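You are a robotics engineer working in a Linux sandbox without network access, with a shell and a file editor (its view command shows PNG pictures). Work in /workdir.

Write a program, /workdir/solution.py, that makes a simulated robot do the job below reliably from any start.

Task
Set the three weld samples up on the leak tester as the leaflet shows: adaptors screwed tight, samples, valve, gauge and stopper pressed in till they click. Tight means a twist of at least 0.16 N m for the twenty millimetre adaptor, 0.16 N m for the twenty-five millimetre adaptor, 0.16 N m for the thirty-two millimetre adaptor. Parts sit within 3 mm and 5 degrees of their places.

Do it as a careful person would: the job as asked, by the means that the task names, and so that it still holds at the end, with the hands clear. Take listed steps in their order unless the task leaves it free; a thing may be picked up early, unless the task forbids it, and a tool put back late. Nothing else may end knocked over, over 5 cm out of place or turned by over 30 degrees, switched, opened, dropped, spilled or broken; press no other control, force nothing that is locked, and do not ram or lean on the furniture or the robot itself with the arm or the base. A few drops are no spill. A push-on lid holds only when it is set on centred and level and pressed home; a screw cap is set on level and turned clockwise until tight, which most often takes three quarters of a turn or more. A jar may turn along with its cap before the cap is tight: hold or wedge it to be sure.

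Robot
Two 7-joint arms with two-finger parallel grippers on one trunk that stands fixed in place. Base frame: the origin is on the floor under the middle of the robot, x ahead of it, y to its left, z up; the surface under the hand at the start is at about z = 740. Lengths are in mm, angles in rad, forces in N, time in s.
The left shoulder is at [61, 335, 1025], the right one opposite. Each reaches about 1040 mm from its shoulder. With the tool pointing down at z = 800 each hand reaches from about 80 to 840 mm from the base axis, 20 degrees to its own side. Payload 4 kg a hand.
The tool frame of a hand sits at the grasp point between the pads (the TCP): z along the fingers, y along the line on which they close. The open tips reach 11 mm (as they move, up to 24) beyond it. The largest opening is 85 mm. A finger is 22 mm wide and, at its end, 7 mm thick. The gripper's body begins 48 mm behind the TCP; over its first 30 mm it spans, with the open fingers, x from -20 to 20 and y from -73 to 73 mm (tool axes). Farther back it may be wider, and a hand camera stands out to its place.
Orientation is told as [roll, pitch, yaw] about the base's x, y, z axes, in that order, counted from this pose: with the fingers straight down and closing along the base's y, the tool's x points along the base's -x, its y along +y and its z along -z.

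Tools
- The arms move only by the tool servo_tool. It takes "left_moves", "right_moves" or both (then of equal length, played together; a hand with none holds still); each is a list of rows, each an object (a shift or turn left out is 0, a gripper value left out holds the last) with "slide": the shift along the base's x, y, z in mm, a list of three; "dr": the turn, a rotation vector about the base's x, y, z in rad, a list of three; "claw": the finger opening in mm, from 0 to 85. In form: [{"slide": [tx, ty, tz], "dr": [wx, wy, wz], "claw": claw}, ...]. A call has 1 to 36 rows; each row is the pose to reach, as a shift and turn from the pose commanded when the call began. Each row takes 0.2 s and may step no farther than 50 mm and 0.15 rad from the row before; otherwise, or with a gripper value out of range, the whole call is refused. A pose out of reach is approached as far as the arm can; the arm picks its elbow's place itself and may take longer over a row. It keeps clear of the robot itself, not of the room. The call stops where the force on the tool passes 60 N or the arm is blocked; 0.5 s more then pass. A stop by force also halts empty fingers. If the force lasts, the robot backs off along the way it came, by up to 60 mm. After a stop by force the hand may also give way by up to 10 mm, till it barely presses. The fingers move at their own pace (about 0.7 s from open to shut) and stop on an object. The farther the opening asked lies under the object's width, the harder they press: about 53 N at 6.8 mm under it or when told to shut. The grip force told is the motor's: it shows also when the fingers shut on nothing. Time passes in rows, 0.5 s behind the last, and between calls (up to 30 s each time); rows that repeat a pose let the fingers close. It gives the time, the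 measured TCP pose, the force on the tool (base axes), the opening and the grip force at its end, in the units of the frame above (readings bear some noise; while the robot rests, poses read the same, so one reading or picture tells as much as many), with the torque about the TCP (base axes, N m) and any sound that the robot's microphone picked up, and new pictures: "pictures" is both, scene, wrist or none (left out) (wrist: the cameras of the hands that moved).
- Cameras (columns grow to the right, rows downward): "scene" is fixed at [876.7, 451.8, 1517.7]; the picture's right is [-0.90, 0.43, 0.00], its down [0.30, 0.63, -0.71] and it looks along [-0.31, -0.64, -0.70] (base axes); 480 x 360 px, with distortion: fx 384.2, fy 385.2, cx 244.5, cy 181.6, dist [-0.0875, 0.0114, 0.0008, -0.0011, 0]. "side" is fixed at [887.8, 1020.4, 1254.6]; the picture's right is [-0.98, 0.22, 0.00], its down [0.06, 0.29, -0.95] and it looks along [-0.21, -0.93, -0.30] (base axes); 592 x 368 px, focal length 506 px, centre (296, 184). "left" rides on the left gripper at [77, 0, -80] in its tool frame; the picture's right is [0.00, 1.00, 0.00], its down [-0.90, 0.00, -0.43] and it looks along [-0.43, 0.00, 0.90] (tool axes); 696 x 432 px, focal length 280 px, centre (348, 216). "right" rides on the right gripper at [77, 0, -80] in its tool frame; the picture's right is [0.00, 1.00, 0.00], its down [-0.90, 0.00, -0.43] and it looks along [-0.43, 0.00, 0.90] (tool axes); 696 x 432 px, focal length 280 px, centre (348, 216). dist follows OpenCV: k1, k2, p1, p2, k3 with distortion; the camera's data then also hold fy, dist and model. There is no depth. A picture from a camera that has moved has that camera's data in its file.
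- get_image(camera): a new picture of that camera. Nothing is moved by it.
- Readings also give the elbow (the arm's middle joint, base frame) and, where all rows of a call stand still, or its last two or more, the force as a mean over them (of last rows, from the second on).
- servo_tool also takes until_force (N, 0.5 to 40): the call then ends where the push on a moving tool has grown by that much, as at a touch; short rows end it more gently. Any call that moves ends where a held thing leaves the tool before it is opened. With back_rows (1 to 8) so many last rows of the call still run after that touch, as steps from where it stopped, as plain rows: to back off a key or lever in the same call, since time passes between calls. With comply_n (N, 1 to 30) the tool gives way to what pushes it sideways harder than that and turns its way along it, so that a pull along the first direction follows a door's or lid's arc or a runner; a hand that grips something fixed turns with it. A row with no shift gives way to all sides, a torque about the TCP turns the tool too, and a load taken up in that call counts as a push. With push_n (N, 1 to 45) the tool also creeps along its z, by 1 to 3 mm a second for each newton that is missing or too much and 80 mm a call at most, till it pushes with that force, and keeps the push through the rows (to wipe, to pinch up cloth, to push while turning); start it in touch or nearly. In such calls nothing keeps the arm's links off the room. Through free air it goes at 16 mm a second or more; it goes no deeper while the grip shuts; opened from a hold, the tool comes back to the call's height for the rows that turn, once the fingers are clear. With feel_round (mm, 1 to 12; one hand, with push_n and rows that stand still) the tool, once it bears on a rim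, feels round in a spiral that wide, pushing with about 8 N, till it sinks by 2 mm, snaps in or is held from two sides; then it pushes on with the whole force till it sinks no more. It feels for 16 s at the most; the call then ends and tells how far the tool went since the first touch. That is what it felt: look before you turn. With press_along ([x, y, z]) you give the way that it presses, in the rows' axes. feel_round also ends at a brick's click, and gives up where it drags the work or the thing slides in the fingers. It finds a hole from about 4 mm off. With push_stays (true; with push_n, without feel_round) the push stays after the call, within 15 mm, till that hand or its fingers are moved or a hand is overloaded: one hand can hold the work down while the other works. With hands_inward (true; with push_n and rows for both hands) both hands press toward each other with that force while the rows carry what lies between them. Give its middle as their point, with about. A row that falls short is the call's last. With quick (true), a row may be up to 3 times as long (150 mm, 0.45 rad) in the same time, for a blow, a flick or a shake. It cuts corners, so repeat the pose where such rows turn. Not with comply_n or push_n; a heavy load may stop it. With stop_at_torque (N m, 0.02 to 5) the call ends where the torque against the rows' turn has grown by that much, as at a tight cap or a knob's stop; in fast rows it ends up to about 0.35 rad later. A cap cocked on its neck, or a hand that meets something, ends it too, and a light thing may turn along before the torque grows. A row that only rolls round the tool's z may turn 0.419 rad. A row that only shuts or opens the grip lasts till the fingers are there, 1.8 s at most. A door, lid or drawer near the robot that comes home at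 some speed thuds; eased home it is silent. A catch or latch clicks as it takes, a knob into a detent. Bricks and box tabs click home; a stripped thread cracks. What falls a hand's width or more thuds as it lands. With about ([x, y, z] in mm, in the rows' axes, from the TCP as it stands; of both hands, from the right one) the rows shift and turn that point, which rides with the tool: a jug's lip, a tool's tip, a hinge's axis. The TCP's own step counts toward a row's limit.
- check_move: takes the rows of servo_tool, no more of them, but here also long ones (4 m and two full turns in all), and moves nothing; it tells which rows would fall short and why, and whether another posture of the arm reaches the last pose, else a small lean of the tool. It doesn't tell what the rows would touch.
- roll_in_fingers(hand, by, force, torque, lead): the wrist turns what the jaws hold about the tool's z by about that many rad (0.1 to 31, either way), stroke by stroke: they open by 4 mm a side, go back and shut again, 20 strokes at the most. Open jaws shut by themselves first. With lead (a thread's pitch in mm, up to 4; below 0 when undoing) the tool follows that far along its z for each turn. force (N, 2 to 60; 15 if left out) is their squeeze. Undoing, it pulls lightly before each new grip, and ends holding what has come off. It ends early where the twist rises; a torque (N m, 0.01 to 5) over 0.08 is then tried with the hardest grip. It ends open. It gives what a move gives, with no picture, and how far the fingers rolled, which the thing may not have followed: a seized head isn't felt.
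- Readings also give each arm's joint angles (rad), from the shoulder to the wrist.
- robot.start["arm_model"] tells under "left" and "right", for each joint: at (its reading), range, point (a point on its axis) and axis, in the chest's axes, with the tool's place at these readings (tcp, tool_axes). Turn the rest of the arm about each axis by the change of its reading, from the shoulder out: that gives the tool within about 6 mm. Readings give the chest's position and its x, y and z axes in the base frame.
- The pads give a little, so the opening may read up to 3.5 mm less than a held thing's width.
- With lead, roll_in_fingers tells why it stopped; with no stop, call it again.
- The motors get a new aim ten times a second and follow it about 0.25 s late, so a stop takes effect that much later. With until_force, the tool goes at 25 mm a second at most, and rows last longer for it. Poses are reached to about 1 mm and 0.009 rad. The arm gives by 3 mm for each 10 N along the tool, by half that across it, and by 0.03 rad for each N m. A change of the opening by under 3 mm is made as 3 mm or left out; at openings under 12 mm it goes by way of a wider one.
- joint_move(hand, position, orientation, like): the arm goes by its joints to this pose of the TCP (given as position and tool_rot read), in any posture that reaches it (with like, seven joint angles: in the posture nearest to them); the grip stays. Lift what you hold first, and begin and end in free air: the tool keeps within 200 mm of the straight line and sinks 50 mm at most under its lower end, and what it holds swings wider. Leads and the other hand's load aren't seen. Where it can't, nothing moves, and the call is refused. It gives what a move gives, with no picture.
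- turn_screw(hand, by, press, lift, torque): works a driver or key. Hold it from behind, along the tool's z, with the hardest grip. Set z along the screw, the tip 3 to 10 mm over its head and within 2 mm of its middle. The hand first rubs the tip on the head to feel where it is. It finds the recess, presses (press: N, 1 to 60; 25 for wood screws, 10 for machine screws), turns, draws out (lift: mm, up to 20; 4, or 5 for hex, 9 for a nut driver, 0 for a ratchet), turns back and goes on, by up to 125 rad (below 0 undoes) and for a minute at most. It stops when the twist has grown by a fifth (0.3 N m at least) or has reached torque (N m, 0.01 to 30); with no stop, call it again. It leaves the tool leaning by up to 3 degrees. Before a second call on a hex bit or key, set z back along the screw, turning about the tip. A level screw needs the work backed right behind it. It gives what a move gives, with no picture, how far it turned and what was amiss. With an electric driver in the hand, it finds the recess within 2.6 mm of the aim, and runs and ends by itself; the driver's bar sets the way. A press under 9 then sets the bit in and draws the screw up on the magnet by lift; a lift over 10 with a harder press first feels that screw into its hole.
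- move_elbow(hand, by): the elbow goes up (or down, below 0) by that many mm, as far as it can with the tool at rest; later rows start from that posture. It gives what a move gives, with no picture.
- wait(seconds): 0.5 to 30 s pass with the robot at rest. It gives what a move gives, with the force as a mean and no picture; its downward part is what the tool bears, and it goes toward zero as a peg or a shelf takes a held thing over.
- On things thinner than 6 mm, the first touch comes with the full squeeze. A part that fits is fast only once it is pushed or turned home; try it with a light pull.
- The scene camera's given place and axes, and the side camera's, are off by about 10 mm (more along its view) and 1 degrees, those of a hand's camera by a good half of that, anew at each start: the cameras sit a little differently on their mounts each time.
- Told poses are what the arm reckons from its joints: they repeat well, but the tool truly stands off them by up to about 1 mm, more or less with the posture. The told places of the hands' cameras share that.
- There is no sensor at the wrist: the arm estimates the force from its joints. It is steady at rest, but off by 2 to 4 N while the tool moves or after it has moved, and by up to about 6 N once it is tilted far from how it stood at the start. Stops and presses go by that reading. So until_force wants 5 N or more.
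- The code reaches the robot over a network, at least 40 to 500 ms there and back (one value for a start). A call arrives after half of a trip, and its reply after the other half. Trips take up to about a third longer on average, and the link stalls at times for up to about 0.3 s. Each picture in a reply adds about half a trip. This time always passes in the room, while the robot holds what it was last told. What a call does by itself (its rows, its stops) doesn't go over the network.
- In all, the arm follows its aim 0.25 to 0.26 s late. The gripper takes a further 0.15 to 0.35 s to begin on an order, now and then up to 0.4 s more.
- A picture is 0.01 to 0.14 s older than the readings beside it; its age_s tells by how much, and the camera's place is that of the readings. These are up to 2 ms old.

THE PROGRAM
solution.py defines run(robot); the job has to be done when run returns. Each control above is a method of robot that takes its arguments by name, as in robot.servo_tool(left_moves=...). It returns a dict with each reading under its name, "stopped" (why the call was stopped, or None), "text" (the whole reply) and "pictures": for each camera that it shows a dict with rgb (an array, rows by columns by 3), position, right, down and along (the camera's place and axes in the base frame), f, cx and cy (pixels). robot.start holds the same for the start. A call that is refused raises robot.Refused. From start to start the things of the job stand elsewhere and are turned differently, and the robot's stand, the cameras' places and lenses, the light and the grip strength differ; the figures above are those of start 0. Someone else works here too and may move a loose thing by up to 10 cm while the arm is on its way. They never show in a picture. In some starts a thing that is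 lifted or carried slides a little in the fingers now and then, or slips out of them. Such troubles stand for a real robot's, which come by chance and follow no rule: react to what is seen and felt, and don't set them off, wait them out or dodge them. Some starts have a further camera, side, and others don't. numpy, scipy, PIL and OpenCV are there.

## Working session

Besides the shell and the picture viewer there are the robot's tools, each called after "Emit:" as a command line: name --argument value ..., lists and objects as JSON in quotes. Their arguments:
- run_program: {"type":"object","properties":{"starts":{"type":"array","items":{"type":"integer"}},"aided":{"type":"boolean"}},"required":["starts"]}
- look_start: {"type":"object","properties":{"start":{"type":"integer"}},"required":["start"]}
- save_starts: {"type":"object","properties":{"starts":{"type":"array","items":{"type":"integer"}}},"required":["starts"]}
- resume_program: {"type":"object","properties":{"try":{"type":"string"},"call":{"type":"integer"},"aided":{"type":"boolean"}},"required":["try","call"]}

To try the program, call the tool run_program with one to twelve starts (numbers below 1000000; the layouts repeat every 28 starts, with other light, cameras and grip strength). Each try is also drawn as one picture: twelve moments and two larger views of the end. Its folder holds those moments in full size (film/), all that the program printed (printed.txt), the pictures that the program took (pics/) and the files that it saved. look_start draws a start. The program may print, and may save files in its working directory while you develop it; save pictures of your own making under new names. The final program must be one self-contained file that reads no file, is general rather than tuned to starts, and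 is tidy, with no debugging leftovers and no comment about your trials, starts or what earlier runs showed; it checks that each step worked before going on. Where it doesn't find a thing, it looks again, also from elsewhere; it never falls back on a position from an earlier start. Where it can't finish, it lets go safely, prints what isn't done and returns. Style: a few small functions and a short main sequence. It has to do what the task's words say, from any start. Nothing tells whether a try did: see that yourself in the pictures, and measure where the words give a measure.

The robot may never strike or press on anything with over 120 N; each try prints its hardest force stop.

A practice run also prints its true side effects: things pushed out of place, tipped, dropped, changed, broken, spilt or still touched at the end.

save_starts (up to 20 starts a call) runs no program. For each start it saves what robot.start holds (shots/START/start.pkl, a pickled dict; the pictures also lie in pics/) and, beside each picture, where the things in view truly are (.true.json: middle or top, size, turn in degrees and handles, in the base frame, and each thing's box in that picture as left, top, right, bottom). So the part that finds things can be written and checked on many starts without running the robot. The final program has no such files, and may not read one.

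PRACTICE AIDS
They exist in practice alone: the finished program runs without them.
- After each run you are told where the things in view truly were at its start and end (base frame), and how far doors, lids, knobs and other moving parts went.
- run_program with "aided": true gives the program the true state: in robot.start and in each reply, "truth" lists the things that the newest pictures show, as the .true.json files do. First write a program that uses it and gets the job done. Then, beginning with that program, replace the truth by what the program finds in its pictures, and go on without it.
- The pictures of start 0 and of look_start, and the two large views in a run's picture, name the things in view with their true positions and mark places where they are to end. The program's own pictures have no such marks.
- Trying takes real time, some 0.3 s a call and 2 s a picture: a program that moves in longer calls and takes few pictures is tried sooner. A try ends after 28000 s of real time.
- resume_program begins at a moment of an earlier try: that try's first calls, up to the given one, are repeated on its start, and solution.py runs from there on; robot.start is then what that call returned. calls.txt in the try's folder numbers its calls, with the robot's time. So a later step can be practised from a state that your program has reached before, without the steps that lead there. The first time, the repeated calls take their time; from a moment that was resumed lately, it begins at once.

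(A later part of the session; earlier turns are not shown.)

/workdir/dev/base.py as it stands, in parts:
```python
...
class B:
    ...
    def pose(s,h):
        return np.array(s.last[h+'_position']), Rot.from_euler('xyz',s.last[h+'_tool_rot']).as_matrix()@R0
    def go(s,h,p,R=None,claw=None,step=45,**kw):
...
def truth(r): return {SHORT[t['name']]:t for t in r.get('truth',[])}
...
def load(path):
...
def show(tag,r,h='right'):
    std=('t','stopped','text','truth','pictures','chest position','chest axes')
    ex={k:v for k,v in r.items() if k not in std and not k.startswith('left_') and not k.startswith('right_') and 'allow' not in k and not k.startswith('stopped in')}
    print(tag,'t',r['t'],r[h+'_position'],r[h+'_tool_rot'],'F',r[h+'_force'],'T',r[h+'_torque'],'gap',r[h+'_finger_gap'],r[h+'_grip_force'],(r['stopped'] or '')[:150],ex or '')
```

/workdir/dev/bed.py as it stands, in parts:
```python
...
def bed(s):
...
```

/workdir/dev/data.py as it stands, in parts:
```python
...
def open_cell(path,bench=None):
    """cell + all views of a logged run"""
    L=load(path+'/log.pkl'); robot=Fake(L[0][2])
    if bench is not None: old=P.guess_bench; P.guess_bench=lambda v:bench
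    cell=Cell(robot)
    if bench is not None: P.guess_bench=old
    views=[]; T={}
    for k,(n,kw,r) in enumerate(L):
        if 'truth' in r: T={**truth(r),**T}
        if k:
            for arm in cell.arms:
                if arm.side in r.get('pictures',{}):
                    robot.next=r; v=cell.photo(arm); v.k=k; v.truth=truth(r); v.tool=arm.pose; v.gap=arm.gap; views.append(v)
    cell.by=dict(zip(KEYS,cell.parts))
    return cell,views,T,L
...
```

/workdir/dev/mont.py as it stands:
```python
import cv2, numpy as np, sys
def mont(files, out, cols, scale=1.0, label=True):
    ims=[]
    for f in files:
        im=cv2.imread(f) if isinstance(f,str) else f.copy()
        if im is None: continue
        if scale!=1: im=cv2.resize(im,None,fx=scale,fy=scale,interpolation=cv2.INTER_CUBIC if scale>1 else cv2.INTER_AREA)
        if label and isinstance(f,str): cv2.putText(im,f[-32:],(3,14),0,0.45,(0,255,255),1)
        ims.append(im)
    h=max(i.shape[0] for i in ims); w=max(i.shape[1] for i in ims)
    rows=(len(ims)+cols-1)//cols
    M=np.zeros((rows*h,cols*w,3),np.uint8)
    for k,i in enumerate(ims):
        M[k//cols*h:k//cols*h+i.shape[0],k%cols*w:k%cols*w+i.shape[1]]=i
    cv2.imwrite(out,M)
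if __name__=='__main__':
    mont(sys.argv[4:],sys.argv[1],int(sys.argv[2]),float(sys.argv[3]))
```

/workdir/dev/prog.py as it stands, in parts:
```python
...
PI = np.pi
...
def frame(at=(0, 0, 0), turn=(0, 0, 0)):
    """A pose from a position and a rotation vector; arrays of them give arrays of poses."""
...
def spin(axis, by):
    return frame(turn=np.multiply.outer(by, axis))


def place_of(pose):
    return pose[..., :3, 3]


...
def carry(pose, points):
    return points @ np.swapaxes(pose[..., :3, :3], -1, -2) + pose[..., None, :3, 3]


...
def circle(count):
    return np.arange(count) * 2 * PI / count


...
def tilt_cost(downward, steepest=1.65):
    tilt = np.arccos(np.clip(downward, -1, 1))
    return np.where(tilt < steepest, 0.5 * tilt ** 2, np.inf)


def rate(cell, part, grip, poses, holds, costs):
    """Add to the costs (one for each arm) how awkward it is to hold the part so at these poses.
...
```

```bash
cd /workdir/dev; cat > tq.py <<'E'
from data import *
L=load('/workdir/runs/'+sys.argv[1]+'/log.pkl'); lo,hi=(float(x) for x in sys.argv[2:4]); key=sys.argv[4]
for k,(n,kw,r) in enumerate(L):
    h='left' if 'left_moves' in kw or kw.get('hand')=='left' else 'right'
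    t=truth(r).get(key,{})
    if lo<=r['t']<=hi: print(k,r['t'],len(kw.get(h+'_moves',[])),[a[:6] for a in kw if 'moves' not in a],np.array(r[h+'_position']),'j7 %.2f'%r[h+'_joint angles'][6],np.array(r[h+'_force']),np.array(r[h+'_torque']),r[h+'_finger_gap'],(r['stopped'] or '')[11:17],r.get('heard',''),np.array(t.get('centre',[])),t.get('turn',''),t.get('tilt',''))
E
grep -n "turn \|fit_part" ../runs/018_start10/printed.txt | cut -c1-100 | sed -n 1,24p; python3 tq.py 018_start10 255 300 a32; python3 tq.py 018_start13 570 600 s25;  python3 tq.py 018_start16 517 540 s20
```

```text
2:51 fit_part 25 mm adaptor left 0 0.1 [0. 0.]
9:  turn 5.04 5.0 97.5 [ 0.31 -1.92  3.58] F [ 1.2 -1.2 -1.5] T -0.03 gap 38.9 40.3  
11:  turn 5.04 10.1 116.6 [ 0.41 -1.82  1.48] F [-0.3 -3.5 -0.8] T -0.2 gap 38.9 50.2  
13:  turn 5.04 15.1 135.0 [ 0.01 -2.42 -0.02] F [ 1.6 -2.1 -2.3] T 0.04 gap 38.1 39.8  
15:  turn 3.80 18.9 152.2 [ 1.31 -1.72 -1.02] F [ 0.9 -0.4 -1.4] T -0.25 gap 38.9 45.6 stopped in ro
17:160 fit_part 32 mm adaptor left 0 0.3 [8. 8.]
23:  turn 5.03 5.0 202.8 [ 0.45 -1.44  5.54] F [ 1.  -2.9 -2.6] T -0.05 gap 45.6 43.9  
25:  turn 5.05 10.1 222.0 [ 0.55 -1.24  3.24] F [ 0.3 -4.  -0.1] T -0.13 gap 45.9 50.3  
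27:  turn 5.05 15.1 240.7 [ 0.85 -1.24  1.74] F [ 0.8 -2.5 -1.4] T -0.16 gap 45.6 40.1  
29:  turn 3.81 18.9 257.6 [0.65 1.36 0.44] F [1.3 1.5 0.9] T -0.25 gap 45.9 42.3 stopped in row 29 (
31:  turn 0.08 19.0 269.2 [ 2.15 -3.24 -0.06] F [2.5 2.2 0.7] T -0.31 gap 45.9 43.9 stopped in row 2
33:  turn 0.10 19.1 275.3 [ 1.95 -2.54 -0.36] F [ 0.4 -2.1  0.2] T -0.21 gap 45.9 43.7 stopped in ro
35:  turn 0.07 19.2 280.9 [ 1.35 -2.24  0.14] F [ 2.3 -3.2 -1. ] T -0.1 gap 45.6 42.7 stopped in row
37:  turn 0.07 19.2 287.1 [ 0.55 -1.34  0.74] F [ 0.7 -0.2  0.1] T -0.17 gap 45.6 41.6 stopped in ro
39:  turn 0.10 19.3 292.6 [ 1.05 -1.54 -0.46] F [-1.6  0.  -1.6] T -0.51 gap 45.6 42.0 stopped in ro
41:  turn 0.09 19.4 298.1 [ 1.35 -1.84  0.14] F [0.1 0.7 1.2] T -0.32 gap 45.6 41.4 stopped in row 3
43:  turn 0.10 19.5 304.2 [ 1.05 -2.04  0.24] F [ 0.5 -0.2  1. ] T -0.48 gap 45.6 40.8 stopped in ro
45:  turn 0.09 19.6 309.8 [ 1.65 -2.14  0.04] F [ 0.5 -0.5 -1.7] T -0.37 gap 45.6 41.5 stopped in ro
47:  turn 0.10 19.7 316.0 [ 1.15 -2.04  0.24] F [ 1.2 -1.6 -0.8] T -0.23 gap 45.6 41.9 stopped in ro
49:  turn 0.10 19.8 321.8 [ 1.75 -2.74  0.84] F [ 1.8 -1.6 -1.2] T -0.09 gap 45.6 40.9 stopped in ro
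51:  turn 0.09 19.9 327.1 [ 0.65 -1.34  0.34] F [ 1.2 -3.   0.4] T -0.26 gap 45.6 39.9 stopped in ro
53:  turn 0.09 20.0 332.8 [ 1.25 -1.84  0.14] F [ 0.6  1.2 -1.5] T -0.26 gap 45.6 40.1 stopped in ro
55:  turn 0.09 20.1 338.9 [ 1.25 -1.84 -0.46] F [ 0.1 -0.7 -1.6] T -0.3 gap 45.6 39.6 stopped in row
57:  turn 0.09 20.2 344.4 [ 1.25 -1.84  0.04] F [ 1.3 -0.4 -1.8] T -0.22 gap 45.6 39.9 stopped in ro
75 257.6 36 ['stop_a'] [470.5 -61.9 803.1] j7 0.52 [1.3 1.5 0.9] [ 0.35 -0.03 -0.25] 45.9 row 29  [470. -65. 790.]  0
76 258.5 1 [] [470.6 -62.  803.1] j7 0.55 [ 1.9  1.7 -0.4] [0.12 0.25 0.24] 45.9   [470. -65. 790.]  0
77 260.3 1 [] [470.6 -64.3 803.1] j7 0.56 [ 1.4 -0.4  0.9] [ 0.06  0.25 -0.06] 54.3   [470. -65. 790.]  0
78 266.6 28 [] [471.4 -67.  802.4] j7 -2.80 [ 1.6 -0.6  0.5] [ 0.03  0.27 -0.2 ] 54.3   [470. -65. 790.]  0
79 268.1 1 [] [471.9 -66.2 802.8] j7 -2.80 [ 0.6  1.3 -0.8] [ 0.13  0.07 -0.25] 45.1   [470. -65. 790.]  0
80 269.2 36 ['stop_a'] [472.  -66.5 802.6] j7 -2.74 [2.5 2.2 0.7] [-0.27  0.4  -0.31] 45.9 row 2   [470. -65. 790.]  0
81 270.1 1 [] [471.9 -66.5 802.6] j7 -2.71 [ 1.   1.3 -1.6] [-0.23  0.15  0.28] 45.9   [470. -65. 790.]  0
82 271.9 1 [] [471.9 -66.6 802.7] j7 -2.70 [-0.1  1.9 -1.5] [-0.31  0.06 -0.04] 54.0   [470. -65. 790.]  0
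83 272.8 1 [] [471.7 -64.3 803.6] j7 -2.82 [ 0.  -2.  -1.1] [ 0.18  0.01 -0.08] 54.0   [470. -65. 790.]  0
84 274.1 1 [] [471.2 -65.1 802.5] j7 -2.82 [-1.5  1.4 -0.3] [-0.24  0.1  -0.02] 45.1   [470. -65. 790.]  0
85 275.3 36 ['stop_a'] [471.8 -65.8 802.3] j7 -2.74 [ 0.4 -2.1  0.2] [-0.02  0.16 -0.21] 45.9 row 3   [470. -65. 790.]  0
86 276.2 1 [] [471.7 -65.9 802.3] j7 -2.71 [ 1.3 -2.5 -1. ] [-0.1   0.29  0.41] 45.9   [470. -65. 790.]  0
87 277.4 1 [] [470.9 -65.4 802.5] j7 -2.70 [ 0.3 -0.3 -2.3] [-0.03  0.09  0.09] 54.0   [470. -65. 790.]  0
88 278.4 1 [] [471.1 -63.9 802.6] j7 -2.81 [ 0.2 -0.2 -1.9] [ 0.15  0.01 -0.03] 54.0   [470. -65. 790.]  0
89 279.9 1 [] [470.5 -64.8 802.8] j7 -2.81 [-0.8 -0.6 -0.9] [0.21 0.22 0.01] 45.1   [470. -65. 790.]  0
90 280.9 36 ['stop_a'] [471.2 -65.5 802.8] j7 -2.75 [ 2.3 -3.2 -1. ] [ 0.04  0.31 -0.1 ] 45.6 row 2   [470. -65. 790.]  0
91 281.8 1 [] [471.1 -65.5 802.8] j7 -2.72 [ 2.4 -3.3 -1.2] [-0.03  0.25  0.22] 45.6   [470. -65. 790.]  0
92 283.4 1 [] [470.6 -64.4 802.8] j7 -2.71 [ 1.7  0.7 -1.5] [-0.06  0.37  0.05] 54.0   [470. -65. 790.]  0
93 284.3 1 [] [470.6 -63.6 802.9] j7 -2.83 [-0.5 -0.9 -2.2] [ 0.04 -0.08 -0.01] 54.0   [470. -65. 790.]  0
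94 286.0 1 [] [470.1 -64.4 803.5] j7 -2.83 [-1.9 -1.5 -0.3] [-0.16 -0.03  0.01] 45.1   [470. -65. 790.]  0
95 287.1 36 ['stop_a'] [470.4 -64.6 803.4] j7 -2.77 [ 0.7 -0.2  0.1] [-0.17  0.26 -0.17] 45.6 row 2   [470. -65. 790.]  0
96 288.0 1 [] [470.4 -64.6 803.4] j7 -2.73 [ 1.3  0.6 -0.8] [-0.34  0.25  0.26] 45.6   [470. -65. 790.]  0
97 289.1 1 [] [470.4 -64.6 803.3] j7 -2.73 [ 0.2  1.8 -0.8] [-0.42 -0.03 -0.04] 54.0   [470. -65. 790.]  0
98 290.0 1 [] [471.3 -64.6 802.3] j7 -2.85 [-1.3  0.4 -0.9] [-0.18 -0.17 -0.01] 54.0   [470. -65. 790.]  0
99 291.5 1 [] [471.  -64.8 802.3] j7 -2.85 [-1.3 -0.8 -1.1] [-0.19  0.06  0.01] 45.1   [470. -65. 790.]  0
100 292.6 36 ['stop_a'] [470.9 -64.8 802.2] j7 -2.77 [-1.6  0.  -1.6] [ 0.14  0.16 -0.51] 45.6 row 3   [470. -65. 790.]  0
101 293.5 1 [] [470.9 -64.8 802.2] j7 -2.74 [-0.7 -0.4 -2.7] [0.09 0.1  0.07] 45.6   [470. -65. 790.]  0
102 294.8 1 [] [471.2 -64.6 802.3] j7 -2.72 [ 1.  -1.4 -2. ] [ 0.29  0.2  -0.16] 54.0   [470. -65. 790.]  0
103 295.7 1 [] [471.8 -64.7 802.7] j7 -2.85 [ 0.5  0.9 -0.9] [-0.14  0.06 -0.12] 54.0   [470. -65. 790.]  0
104 297.0 1 [] [471.3 -65.1 802.8] j7 -2.85 [ 1.  -0.5  0.2] [ 0.04  0.18 -0.11] 45.1   [470. -65. 790.]  0
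105 298.1 36 ['stop_a'] [471.2 -65.1 802.8] j7 -2.78 [0.1 0.7 1.2] [-0.07  0.07 -0.32] 45.6 row 3   [470. -65. 790.]  0
106 299.0 1 [] [471.1 -65.1 802.7] j7 -2.74 [ 1.2  1.7 -2.2] [-0.38  0.2   0.23] 45.6   [470. -65. 790.]  0
231 570.8 5 [] [519.9  96.9 910.9] j7 2.68 [ 3.2 -1.7  1.8] [-0.12 -0.02 -0.05] 34.0   [521.  75. 871.]  5
232 571.8 1 ['pictur'] [519.7  96.7 911.1] j7 2.68 [ 2.5 -1.6  1.6] [-0.12 -0.01  0.03] 34.0   [521.  75. 872.]  5
233 573.9 1 ['until_'] [519.8  97.1 893.1] j7 2.71 [ 2.7 -1.7  1.2] [-0.14  0.08  0.15] 34.0 row 1   [521.  75. 853.]  5
234 575.1 1 ['until_'] [519.7  97.5 893. ] j7 2.71 [ 3.3 -2.1  2.3] [0.   0.02 0.01] 34.0 row 1   [521.  75. 853.]  5
235 577.4 8 ['push_n', 'press_'] [519.3  97.4 892.3] j7 2.73 [ 0.4  3.7 24.8] [-0.16 -0.04  0.16] 34.0   [520.  75. 853.]  5
236 579.8 8 ['push_n', 'press_'] [519.3  96.7 892.3] j7 2.74 [-0.8  4.9 34.6] [-0.5  -0.03  0.09] 34.0   [520.  75. 853.]  5
237 582.1 8 ['push_n', 'press_'] [518.8  95.5 891.2] j7 2.75 [-2.1  4.3 44.2] [-0.76  0.01  0.14] 34.0   [520.  74. 853.]  4
238 584.4 8 ['push_n', 'press_'] [518.8  95.5 890.8] j7 2.75 [-1.7  3.6 44.1] [-0.91 -0.02  0.23] 34.0   [520.  74. 853.]  4
239 585.9 1 [] [519.9  97.3 867.1] j7 2.75 [ 0.7 -2.2  2.4] [0.   0.14 0.03] 43.2   [518.  99. 841.]  36
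240 588.1 1 ['until_'] [519.9  96.8 901.6] j7 2.69 [ 1.9 -2.7  0.7] [-0.19  0.01 -0.15] 42.8   [518.  99. 841.]  36
241 591.4 12 [] [388.1  84.4 970.9] j7 2.45 [ 2.  -1.   1.5] [-0.15  0.08 -0.19] 42.8   [518.  99. 841.]  36
242 594.4 11 [] [ 373.6  166.2 1094. ] j7 2.35 [ 0.4 -1.1  0.1] [ 0.15 -0.03 -0.04] 42.8   [518.  99. 841.]  36
243 597.7 10 [] [ 398.  -84. 1048.] j7 2.18 [ 0.9 -2.   0.9] [ 0.27 -0.01  0.03] 85.1   [518.  99. 841.]  36
244 598.7 1 ['pictur'] [ 398.1  -83.6 1048.2] j7 2.18 [ 0.9 -2.   0.9] [ 0.27 -0.01  0.03] 85.1   [518.  99. 841.]  36
164 518.0 7 [] [508.9 433.  893.9] j7 2.57 [0.3 0.1 0.8] [ 0.01 -0.02 -0.01] 28.9   [519. 415. 866.]  6
165 518.9 1 ['pictur'] [508.8 433.1 894.3] j7 2.57 [0.4 0.3 0.3] [-0.06 -0.06 -0.03] 28.9   [519. 415. 866.]  6
166 520.9 1 ['until_'] [509.  432.7 875.7] j7 2.59 [-1.4  0.4  1.8] [-0.18 -0.17  0.21] 28.9 row 1   [519. 415. 847.]  6
167 522.0 1 ['until_'] [508.9 433.1 875.5] j7 2.59 [0.1 1.2 1.1] [-0.18 -0.2  -0.02] 28.9 row 1   [519. 415. 847.]  6
168 524.2 8 ['push_n', 'press_'] [508.3 434.7 874.8] j7 2.59 [-2.4  5.3 24.9] [-0.51 -0.16 -0.17] 28.9   [519. 416. 847.]  7
169 526.4 8 ['push_n', 'press_'] [508.3 435.2 874.7] j7 2.59 [-5.1  7.1 35. ] [-0.68 -0.15 -0.11] 28.9   [519. 416. 847.]  8
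170 528.6 8 ['push_n', 'press_'] [508.4 436.  873.8] j7 2.59 [-6.5 11.2 45.6] [-0.94 -0.14 -0.29] 28.9   [519. 417. 847.]  9
171 530.9 8 ['push_n', 'press_'] [508.4 435.8 873.9] j7 2.59 [-6.   9.7 43.8] [-0.91 -0.17 -0.17] 28.9   [519. 417. 847.]  8
172 533.1 1 [] [508.9 436.4 873.9] j7 2.59 [0.3 0.2 1. ] [-0.06 -0.13 -0.02] 37.6   [415. 527. 771.]  97
173 535.2 1 ['until_'] [509.5 432.7 886.8] j7 2.57 [-0.2  0.5  1.9] [ 0.15 -0.03 -0.01] 37.6  thud [201. 505.  24.]  98
174 538.0 11 [] [449.9 376.3 936. ] j7 2.35 [ 2.3  2.1 -0.4] [-0.31  0.1  -0.23] 37.6   [205. 512.  14.]  85
```

```bash
cd /workdir/dev; cat base.py | head -30; cat > t27.py <<'E'
from data import *
L=load('/workdir/runs/018_start10/log.pkl')
print([t for t in L[80][2]['truth'] if 'two' in t['name'] and 'adap' in t['name']])
E
python3 t27.py; cat > t28.py <<'E'
from data import *
for path in sorted(glob.glob('/workdir/runs/01[68]_start*')):
    L=load(path+'/log.pkl'); cur=None; out=''
    for k,(n,kw,r) in enumerate(L):
        h='left' if 'left_moves' in kw or kw.get('hand')=='left' else 'right'
        pose=frame(r[h+'_position'],Rotation.from_euler('xyz',r[h+'_tool_rot']).as_rotvec())@spin(Y,PI); T=truth(r)
        if r[h+'_grip_force']>20:
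            if cur is None:
                cur=min(T,key=lambda a:norm(T[a]['centre']-place_of(pose))); ref=carry(inv(pose),np.array([T[cur]['centre']]))[0]; first=True
            elif 'pictures' in kw and cur in T:
                if first: out+=f'\n  {cur}'; first=False
                out+=f" {carry(inv(pose),np.array([T[cur]['centre']]))[0]-ref}/{T[cur]['tilt']}"
        else: cur=None
    print(path[-11:],out.replace('\n ',' |'))
E
python3 t28.py | sed 's/  */ /g'
```

```text
import numpy as np, cv2, pickle
from scipy.spatial.transform import Rotation as Rot
R0=np.diag([-1.,1,-1])
def unit(v): v=np.asarray(v,float); return v/np.linalg.norm(v)
class B:
    def __init__(s,robot): s.r=robot; s.last=robot.start; s.n=0
    def pose(s,h):
        return np.array(s.last[h+'_position']), Rot.from_euler('xyz',s.last[h+'_tool_rot']).as_matrix()@R0
    def go(s,h,p,R=None,claw=None,step=45,**kw):
        p0,Ra=s.pose(h)
        if R is None: R=Ra
        d=np.asarray(p,float)-p0; w=Rot.from_matrix(R@Ra.T).as_rotvec()
        n=int(max(1,np.ceil(np.linalg.norm(d)/step),np.ceil(np.linalg.norm(w)/0.14)))
        rows=[dict(slide=(d*k/n).tolist(),dr=(w*k/n).tolist()) for k in range(1,n+1)]
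        if claw is not None:
            for r in rows: r['claw']=claw
        s.last=s.r.servo_tool(**{h+'_moves':rows},**kw)
        if s.last['stopped']: print('STOP',s.last['stopped'])
        return s.last
    def cam_at(s,h,eye,target,down):
        a=unit(np.array(target,float)-eye); d=np.array(down,float); d=unit(d-a*(d@a)); r=np.cross(d,a)
        C=np.array([[0,1,0],[-0.9024,0,-0.4309],[-0.4309,0,0.9024]]).T
        R=np.array([r,d,a]).T@C.T
        R=Rot.from_matrix(R).as_matrix()
        return np.array(eye)-R@[77,0,-80],R
class Log:
    """dev proxy: records every call"""
    def __init__(s,robot):
        s._r=robot; s.start=robot.start; s.Refused=robot.Refused; s._f=open('log.pkl','wb'); s._n=0
        s._put('start',{},robot.start)
[{'name': 'thirty-two millimetre adaptor', 'centre': [470.0, -65.0, 790.0], 'size': [46.0, 46.0, 32.0], 'yaw': -116.0, 'tilt': 0, 'foot_top_z': [774.0, 806.0]}]
016_start12 | a25 [ 0.35 0.02 -0.1 ]/0 [ 0.24 -0.38 0.5 ]/0 | a32 [-0.81 0.99 0.19]/0 [-0.59 0.46 0.27]/1 | a20 [-2.08 -0.31 -0.58]/4 [-2.16 -0.66 0.24]/2
016_start18 
016_start25 | a25 [-0.59 0.95 -0.58]/0 [-0.91 0.45 -0.72]/1 | a32 [ 0.56 0.56 -0.46]/5 [ 0.46 0.65 -0.09]/2 | a20 [-1.04 0.58 -0.45]/2 [-0.91 0.51 0.3 ]/1 | s25 [ 0.23 -0.64 0.31]/0 [ 0.57 -0.16 0.49]/1 | s32 [ 0.24 0.28 -0.46]/86 [-0.08 -0.51 -0.15]/86 | s32 [0.42 0.63 0.29]/1 | s20 [ 0.19 -0.1 0.22]/1 | gau [0.4 0.11 0.43]/1 [0.44 0.42 0.49]/0
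/016_start8 | a25 [-1.41 -0.41 -0.73]/3 [-1.16 -0.51 0.35]/1 | a32 [-0.46 -0.7 0.1 ]/1 [-0.12 -0.91 0.12]/1 | a20 [-0.4 1.13 -0.1 ]/1 [-0.96 0.51 -0.54]/1 | s25 [-0.07 0.58 -0.73]/1 [ 0.46 0.97 -0.11]/1 | s32 [ 1.12 -1.34 -0.79]/0 | s20 [0.47 0.03 1.05]/1 | gau [-1.03 0.46 0.84]/1
018_start10 | a25 [0.01 0.13 1.02]/0 [0.36 0.18 1.48]/2 | a32 [-0.16 1.17 0.08]/0 | a20 [-0.22 0.75 -0.3 ]/1
018_start13 | a25 [-0.56 0.69 0.4 ]/0 | a32 [-0.14 0.42 0.01]/0 | a20 [-1.09 0.34 0.6 ]/0 | s25 [1.4 0.79 1.07]/1 [ 2.09 -0.21 0.63]/5
018_start16 | a25 [ 0.4 -0.24 0.1 ]/0 | a32 [ 0.24 0.43 -0.2 ]/0 | a20 [0.01 0.77 0.21]/1 | s25 [-0.04 0.26 -0.43]/1 [-0.27 0.28 -0.07]/3 | s32 [0.28 0.86 0.21]/1 | s20 [ 0.29 0.33 -0.63]/1 [-0.21 0.3 -0.5 ]/6
018_start25 | a25 [-0.26 -0.22 -0.2 ]/0 | a32 [ 0.29 -0.62 -0.3 ]/0 | a20 [ 0.07 -0.07 0.62]/0 | s25 [ 0.4 -0.66 0.79]/0 | s32 [-0.09 0.99 -0.24]/85 [ 0.14 0.04 -0.32]/84 | s32 [-0.66 -0.47 -0.13]/4 | s20 [ 0.7 -0.57 0.11]/1 [ 0.48 -0.06 -0.22]/2
/018_start6 | a25 [-0.43 0.21 -0.3 ]/0 | a32 [ 0.08 0.53 -0.49]/0 | a20 [-0.11 0.29 0.1 ]/0 | s25 [ 0.32 -0.65 3.54]/1 [0.22 0.09 3.37]/1 | s32 [-0.41 -0.2 -0.18]/0 | s20 [-0.36 0.22 0.63]/1 | gau [ 0.2 -0.61 0.18]/1 | gau [-0.04 -0.61 -0.2 ]/1
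/018_start8 | a25 [ 0.09 -0.92 -0.1 ]/0 | a32 [0.22 1.01 0.22]/1 | a20 [0.14 0.05 0.09]/0 | s25 [0.39 1.39 1.23]/0 [0.01 1.28 0.84]/1 | s32 [ 1.22 -0.35 -1.42]/1 [ 1.38 -0.62 -0.92]/4 | s20 [ 0.06 -0.28 0.55]/0 | gau [-0.64 0.65 -0.66]/0 | gau [-1.04 -0.69 -0.59]/0 | val [-0.15 0.77 0.88]/1 [-0.49 1.19 0.96]/1 | sto [0.04 0.07 0.13]/1 [ 0.78 0.2 -0.83]/4
```

```bash
cd /workdir/dev; sed -i "s/t.get('turn','')/t.get('yaw','')/" tq.py; python3 tq.py 018_start10 185 310 a32 | awk '{print}' | cut -c1-170 | grep -E "stop_a|j7" | awk '{printf "%s %s n%s j7=%s yaw=%s | ", $1,$2,$3,$0 ~ /stop_a/ ? "S" : "", $(NF-1)} END {print ""}'; python3 tq.py 018_start10 540 566 a32; python3 tq.py 018_start10 650 666 a20;  python3 tq.py 018_start10 140 156 a25
```

```text
60 185.3 n1 j7= yaw=-122.0 | 61 190.4 n22 j7= yaw=-119.0 | 62 191.3 n1 j7= yaw=-119.0 | 63 202.8 n36 j7=S yaw=-47.0 | 64 204.4 n1 j7= yaw=-48.0 | 65 212.3 n36 j7= yaw=-48.0 | 66 214.1 n1 j7= yaw=-48.0 | 67 222.0 n36 j7=S yaw=23.0 | 68 223.3 n1 j7= yaw=23.0 | 69 231.2 n36 j7= yaw=23.0 | 70 232.7 n1 j7= yaw=23.0 | 71 240.7 n36 j7=S yaw=94.0 | 72 242.0 n1 j7= yaw=94.0 | 73 249.9 n36 j7= yaw=94.0 | 74 251.2 n1 j7= yaw=94.0 | 75 257.6 n36 j7=S yaw=-117.0 | 76 258.5 n1 j7= yaw=-119.0 | 77 260.3 n1 j7= yaw=-119.0 | 78 266.6 n28 j7= yaw=-119.0 | 79 268.1 n1 j7= yaw=-119.0 | 80 269.2 n36 j7=S yaw=-116.0 | 81 270.1 n1 j7= yaw=-118.0 | 82 271.9 n1 j7= yaw=-118.0 | 83 272.8 n1 j7= yaw=-118.0 | 84 274.1 n1 j7= yaw=-118.0 | 85 275.3 n36 j7=S yaw=-117.0 | 86 276.2 n1 j7= yaw=-120.0 | 87 277.4 n1 j7= yaw=-120.0 | 88 278.4 n1 j7= yaw=-120.0 | 89 279.9 n1 j7= yaw=-120.0 | 90 280.9 n36 j7=S yaw=-117.0 | 91 281.8 n1 j7= yaw=-120.0 | 92 283.4 n1 j7= yaw=-120.0 | 93 284.3 n1 j7= yaw=-120.0 | 94 286.0 n1 j7= yaw=-120.0 | 95 287.1 n36 j7=S yaw=-116.0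 | 96 288.0 n1 j7= yaw=-119.0 | 97 289.1 n1 j7= yaw=-119.0 | 98 290.0 n1 j7= yaw=-119.0 | 99 291.5 n1 j7= yaw=-119.0 | 100 292.6 n36 j7=S yaw=-117.0 | 101 293.5 n1 j7= yaw=-119.0 | 102 294.8 n1 j7= yaw=-119.0 | 103 295.7 n1 j7= yaw=-119.0 | 104 297.0 n1 j7= yaw=-119.0 | 105 298.1 n36 j7=S yaw=-117.0 | 106 299.0 n1 j7= yaw=-119.0 | 107 300.8 n1 j7= yaw=-119.0 | 108 301.7 n1 j7= yaw=-119.0 | 109 303.0 n1 j7= yaw=-119.0 | 110 304.2 n36 j7=S yaw=-118.0 | 111 305.1 n1 j7= yaw=-120.0 | 112 306.1 n1 j7= yaw=-120.0 | 113 307.2 n1 j7= yaw=-120.0 | 114 308.7 n1 j7= yaw=-120.0 | 115 309.8 n36 j7=S yaw=-116.0 | 
278 541.2 14 [] [470.9 -64.2 858.2] j7 0.98 [ 1.2 -0.8 -2.3] [ 0.08  0.3  -0.18] 54.3   [470. -65. 790.] -121.0 0
279 542.1 1 ['pictur'] [471.  -64.1 858.4] j7 0.98 [ 1.2 -0.7 -2.4] [ 0.06  0.31 -0.17] 54.3   [470. -65. 790.] -121.0 0
280 543.2 1 [] [471.2 -63.  837.9] j7 0.97 [ 1.6  0.7 -1.5] [-0.13  0.33 -0.08] 54.3   [470. -65. 790.] -121.0 0
281 545.3 1 ['until_'] [471.1 -63.2 802.6] j7 0.98 [ 0.5 -0.2 -3. ] [ 0.07  0.18 -0.08] 54.3   [470. -65. 790.] -121.0 0
282 547.1 1 [] [470.5 -63.5 803.3] j7 0.98 [-2.2  0.  -2. ] [ 0.09  0.16 -0.07] 45.9   [470. -65. 790.] -121.0 0
283 553.8 30 [] [471.1 -65.1 804.2] j7 -2.73 [ 2.3 -4.9 -2.9] [ 0.12  0.32 -0.04] 45.9   [470. -65. 791.] 119.0 0
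284 554.7 1 [] [471.1 -65.1 804.2] j7 -2.73 [ 2.  -5.1 -2.6] [ 0.15  0.25 -0.04] 45.9   [470. -65. 791.] 119.0 0
285 561.9 36 ['stop_a'] [470.6 -63.2 803.2] j7 1.00 [-1.1  1.4 -1.8] [-0.14 -0.05 -0.26] 45.9 row 31  [470. -65. 790.] -121.0 0
286 562.8 1 [] [470.7 -62.8 803.2] j7 1.02 [-0.5  1.3 -1.1] [-0.18 -0.01  0.62] 45.9   [470. -65. 790.] -122.0 0
287 564.1 1 [] [470.9 -63.6 803.2] j7 1.03 [ 0.9 -0.9 -1.3] [0.09 0.12 0.03] 54.3   [470. -65. 790.] -122.0 0
312 654.3 36 [] [470.  117.2 805.5] j7 -2.75 [ 0.4  0.5 -1.3] [-0.06  0.07  0.01] 42.1   [470. 115. 791.] -72.0 0
313 655.8 1 [] [469.8 115.5 805.4] j7 -2.75 [ 0.7 -2.2 -2.4] [-0.1   0.17  0.03] 33.5   [470. 115. 791.] -72.0 0
314 662.3 36 ['stop_a'] [469.9 115.9 804.5] j7 0.36 [ 0.3 -1.  -2.2] [ 0.08  0.29 -0.26] 34.0 row 28  [470. 115. 790.] 72.0 0
315 663.2 1 [] [470.2 115.6 804.5] j7 0.38 [-0.1 -0.6 -1.9] [-0.01  0.25  0.48] 34.0   [470. 115. 790.] 72.0 0
316 664.7 1 [] [470.3 115.6 804.5] j7 0.39 [ 1.2 -0.1 -2. ] [-0.04  0.34 -0.05] 42.1   [470. 115. 790.] 72.0 0
43 144.2 36 [] [469.7  26.2 806.3] j7 -2.77 [ 0.7 -0.7 -1.6] [ 0.15  0.32 -0.08] 47.5   [470.  25. 791.] -26.0 0
44 145.7 1 [] [469.5  25.7 806.1] j7 -2.77 [ 1.3  0.  -1.4] [ 0.04  0.44 -0.08] 38.3   [470.  25. 791.] -26.0 0
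45 152.2 36 ['stop_a'] [471.1  24.9 804.8] j7 0.38 [ 0.9 -0.4 -1.4] [-0.05  0.33 -0.25] 38.9 row 28  [470.  25. 790.] 118.0 0
46 153.1 1 [] [471.1  24.9 804.7] j7 0.40 [ 1.8 -1.3 -0.6] [0.07 0.38 0.68] 38.9   [470.  25. 790.] 117.0 0
47 154.4 1 [] [471.1  24.7 804.8] j7 0.42 [ 3. -2. -1.] [ 0.27  0.49 -0.02] 47.2   [470.  25. 790.] 117.0 0
```

```bash
cd /workdir/dev; python3 tq.py 018_start8 720 735 gau; python3 tq.py 018_start8 769 781 val; python3 tq.py 018_start8 818 828 sto; python3 tq.py 018_start25 637 656 s32; python3 - <<'E'
from data import *
L=load('/workdir/runs/018_start13/log.pkl')
for k in (238,239): print(L[k][1], L[k][2]['text'][-420:])
E
```

```text
233 721.2 1 ['until_'] [630.9  37.6 939.3] j7 -1.17 [-1.6  0.7  0. ] [-0.49  0.03  0.05] 22.0   [633.  39. 914.] -135.0 0
234 723.6 8 ['push_n', 'press_'] [631.3  37.6 938.9] j7 -1.17 [-6.5  2.4 23.9] [-0.32  0.4   0.02] 22.0   [633.  39. 914.] -135.0 0
235 726.0 8 ['push_n', 'press_'] [631.9  37.5 938.7] j7 -1.18 [-10.5   4.   33.1] [-0.23  0.38  0.01] 22.0   [634.  39. 914.] -135.0 1
236 728.5 8 ['push_n', 'press_'] [631.5  37.5 934.2] j7 -1.18 [-12.3   3.7  40.9] [0.23 0.45 0.06] 22.0  snap [633.  39. 913.] -135.0 0
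237 731.4 1 [] [631.3  37.8 933.9] j7 -1.18 [-0.6  1.8  0.3] [-0.29  0.11 -0.09] 31.2   [633.  39. 913.] -135.0 0
238 733.6 1 ['until_'] [630.9  38.1 936.1] j7 -1.18 [-0.4  1.3  0.6] [-0.14  0.08 -0.12] 31.2   [633.  39. 913.] -135.0 0
251 769.4 1 ['until_'] [691.7 120.9 920.3] j7 2.59 [-4.3  2.4 -1.2] [-0.41  0.28  1.28] 30.0 row 1   [696. 102. 898.] 107.0 0
252 770.8 1 ['until_'] [691.6 120.9 920.2] j7 2.59 [-4.7  2.5 -1.3] [-0.5   0.27  1.15] 30.0 row 1   [696. 102. 898.] 106.0 1
253 773.2 8 ['push_n', 'press_'] [692.5 118.3 915. ] j7 2.62 [-6.6  3.7 23.2] [-0.66  0.26  1.11] 30.0   [697. 101. 893.] 106.0 3
254 775.6 8 ['push_n', 'press_'] [693.1 119.1 909. ] j7 2.62 [-9.3  5.1 32.8] [-1.06  0.11  1.21] 30.0  snap [697. 102. 890.] 106.0 2
255 777.1 1 [] [691.8 120.  882.3] j7 2.63 [-4.5  2.6 -0.9] [-0.49  0.18  1.26] 39.6   [697. 102. 890.] 107.0 1
256 779.3 1 ['until_'] [691.4 120.4 916.9] j7 2.60 [-2.3  3.9 -0.5] [-0.37  0.28  0.76] 39.6   [697. 102. 890.] 107.0 1
270 818.8 1 ['until_'] [567.8 -27.1 921.3] j7 1.40 [-1.1  0.   2.2] [-0.12 -0.15 -0.04] 31.6   [570. -24. 889.] -105.0 4
271 819.8 1 ['until_'] [567.8 -27.  921.3] j7 1.40 [-0.9 -0.6  2.3] [-0.13 -0.16 -0.04] 31.6   [570. -24. 889.] -105.0 4
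272 822.3 8 ['push_n', 'press_'] [567.  -28.6 918.8] j7 1.39 [-5.9  1.2 23.6] [0.24 0.15 0.06] 31.6  snap [569. -25. 887.] -105.0 0
273 824.6 1 [] [566.8 -28.6 918.8] j7 1.39 [-1.3  1.6  0.5] [-0.15 -0.08 -0.01] 41.2   [569. -25. 887.] -105.0 0
274 826.8 1 ['until_'] [567.5 -27.  937. ] j7 1.40 [-0.6  0.9 -0.2] [-0.16 -0.02 -0.24] 41.2   [569. -25. 887.] -105.0 0
197 637.1 1 ['until_'] [596.1   2.8 876.9] j7 0.85 [-2.9 -1.2  0.1] [-0.07 -0.51  0.11] 40.8 row 1   [605.  11. 850.] -175.0 4
198 638.5 1 ['until_'] [596.4   3.  877.1] j7 0.86 [-2.9 -1.2 -0.8] [ 0.17 -0.59  0.1 ] 40.8 row 1   [605.  11. 850.] -175.0 4
199 645.8 1 ['push_n', 'press_', 'feel_r'] [595.4   0.2 862. ] j7 0.87 [-2.8 -0.4  3.2] [-0.17 -0.26 -0.01] 40.8 row 1   [603.   9. 835.] -173.0 4
200 648.2 8 ['push_n', 'press_'] [595.5  -0.  860.7] j7 0.87 [-9.   3.  24.9] [ 0.09 -0.15 -0.02] 40.8   [603.   9. 834.] -173.0 4
201 650.7 8 ['push_n', 'press_'] [597.7   2.9 859.5] j7 0.85 [-8.8  7.7 34. ] [ 0.49 -0.51  0.11] 40.8  snap [605.  10. 833.] -173.0 0
202 653.0 1 [] [597.6   3.  859.4] j7 0.85 [-2.1 -1.8 -1. ] [ 0.17 -0.6  -0.05] 50.5   [605.  10. 833.] -173.0 0
203 655.2 1 ['until_'] [595.6   0.1 870.9] j7 0.88 [-4.3 -1.8 -2. ] [ 0.19 -0.77 -0.16] 50.5   [605.  10. 833.] -173.0 0
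{'left_moves': [{}, {}, {}, {}, {}, {}, {}, {}], 'push_n': 45, 'press_along': [0.0, 0.0, -1.0]} t_force: [0.8, 0.0, 0.2]
right_mean force: [0.79, 0.0, 0.21]
right_torque: [-0.16, 0.28, -0.19]
right_finger_gap: 85.1
right_grip_force: 0.0
right_joint angles: [-0.38, -0.028, 0.335, 1.794, 0.007, 1.374, -2.342]
right_elbow: [48.8, -332.2, 1444.8]
left joints allow a turn about the tool's z of: [2.094, -5.934]
chest position: [-0.9, -0.1, 1024.7]
chest axes: [[1.0, 0.0, 0.0008], [0.0, 1.0, 0.0], [-0.0008, 0.0, 1.0]]
{'left_moves': [{'claw': 43.0}]} 
right_force: [0.7, -0.1, -0.3]
right_mean force: [0.79, -0.04, -0.1]
right_torque: [-0.03, 0.14, -0.28]
right_finger_gap: 85.1
right_grip_force: 0.0
right_joint angles: [-0.38, -0.028, 0.335, 1.794, 0.007, 1.374, -2.342]
right_elbow: [48.8, -332.2, 1444.8]
left joints allow a turn about the tool's z of: [2.094, -5.934]
chest position: [0.0, 0.1, 1024.9]
chest axes: [[1.0, 0.0, 0.0], [0.0, 1.0, 0.0], [0.0, 0.0, 1.0]]
```

```bash
cd /workdir/dev; for a in "0 a32" "5 s32" "26 s32"; do python3 t19.py $a 2>&1 | cut -c1-220; done; cat > t29.py <<'E'
from bed import *
import warnings; warnings.simplefilter('ignore')
for s,k in ((0,'a32'),(5,'s32'),(26,'s32')):
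    cell=bed(s); p=cell.by[k]; home=p.pose; print(s,cell.arms[0].lengths)
    for d in (10,20,35,60):
        out=''
        for h in circle(8):
            p.pose=frame(cell.tester.pose[:3,:3]@[d*np.cos(h),d*np.sin(h),0])@home; best=np.inf
            for g in p.grips:
                c=g.costs+tilt_cost(-g.holds[:,:3,2]@p.pose[2,:3],1.3)
                i,c=rate(cell,p,g,np.broadcast_to(p.pose,g.holds.shape),g.holds,c[:,None]); best=min(best,c.min(initial=np.inf))
            out+=f' {best:4.1f}'
        print(d,out)
E
python3 t29.py
```

```text
part [190.01 270.67  -0.   190.01 270.67  32.  ] leaflet [225.73 -11.95   0.01]
10680 reach 419 fingers 195 body 0 own 419 f&b 0 all 0 best f -99.0 best b -6.9626465
moves 0 24
None
moves 0 100
None
part [182.55 321.23  15.94 148.65 238.17  23.16] leaflet [190.13 -20.88   0.  ]
10824 reach 2104 fingers 398 body 16 own 188 f&b 2 all 0 best f -99.0 best b -10.402756
9816 reach 276 fingers 0 body 18 own 0 f&b 0 all 0 best f -99.0 best b -99.0
moves 0 24
moves 0 24
None
moves 0 66
moves 0 66
None
part [ 87.46 294.25  15.94  14.01 345.76  23.16] leaflet [191.16  19.46   0.01]
10824 reach 1116 fingers 24 body 188 own 0 f&b 24 all 0 best f -99.0 best b -99.0
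9816 reach 714 fingers 6 body 57 own 0 f&b 6 all 0 best f -99.0 best b -99.0
moves 0 24
moves 0 24
None
moves 0 53
moves 0 53
None
0 [420.73 314.45 309.5 ]
10   inf  inf  inf  inf  inf  inf  inf  inf
20   inf  inf  2.7  inf  inf  inf  inf  inf
35   inf  inf  inf  2.1  2.4  inf  inf  inf
60   inf  inf  2.3  1.4  1.4  inf  inf  inf
5 [420.85 314.42 309.5 ]
10   inf  inf  inf  inf  inf  inf  inf  inf
20   inf  inf  inf  inf  inf  inf  inf  inf
35   inf  inf  inf  1.7  2.0  inf  inf  inf
60   inf  inf  inf  1.3  1.9  2.8  inf  inf
26 [420.82 314.41 309.5 ]
10   inf  inf  inf  inf  inf  2.0  inf  inf
20   inf  inf  inf  inf  1.7  1.0  1.8  inf
35   inf  inf  inf  inf  0.9  0.9  1.8  inf
60   inf  inf  inf  inf  0.6  inf  inf  inf
```

```bash
cd /workdir/dev; python3 - <<'E'
from data import *
L=load('/workdir/runs/018_start13/log.pkl')
for k,(n,kw,r) in enumerate(L):
    if 822<r['t']<843 or 884<r['t']<908:
        rows=kw.get('left_moves',[{}]); print(k,r['t'],n[:5],len(rows),np.array(rows[-1].get('slide',[])),np.array(rows[-1].get('dr',[])),np.array(r['left_position']),np.array(r['left_tool_rot']),np.array(r['left_joint angles']),[l for l in r['text'].split('\n') if 'short' in l or 'reach' in l])
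E
```

```text
314 824.6 servo 17 [ 86.5  -75.43   0.1 ] [ 0.43 -1.42 -1.23] [455.9 301.8 960.1] [ 0.85  0.3  -3.12] [-0.95  0.55 -0.56  1.98 -0.73  1.    1.06] []
315 825.5 servo 1 [] [] [455.8 301.8 960.1] [ 0.85  0.3  -3.12] [-0.95  0.55 -0.56  1.98 -0.73  1.    1.06] []
316 842.2 servo 19 [  63.95 -226.32 -101.41] [0.45 0.89 1.52] [522.5  75.2 867. ] [ 0.02 -0.01 -1.62] [ 0.85  0.73  0.6   1.51 -0.46  1.03 -1.66] []
332 885.0 servo 13 [ 83.42 -58.62  91.67] [-0.86  0.11  0.76] [ 360.5   74.4 1051.6] [ 0.    0.15 -0.  ] [ 0.32  0.34 -0.45  1.48  0.05  1.47  2.38] []
333 886.0 servo 1 [] [] [ 360.4   74.4 1051.5] [ 0.01  0.15 -0.  ] [ 0.32  0.34 -0.45  1.48  0.05  1.47  2.38] []
334 902.1 servo 20 [ 79.32   0.85 -96.18] [ 0.25 -0.05  2.32] [439.3  75.4 955.5] [ 0.04 -0.04  2.33] [ 0.62  0.47  0.08  1.55 -0.07  1.18  0.29] []
335 906.8 servo 20 [ 79.32   0.85 -96.18] [ 0.06 -0.04  2.34] [512.8  54.2 863.6] [ 0.02 -0.01 -1.64] [ 0.91  0.74  0.64  1.51 -0.49  1.02 -1.66] []
```

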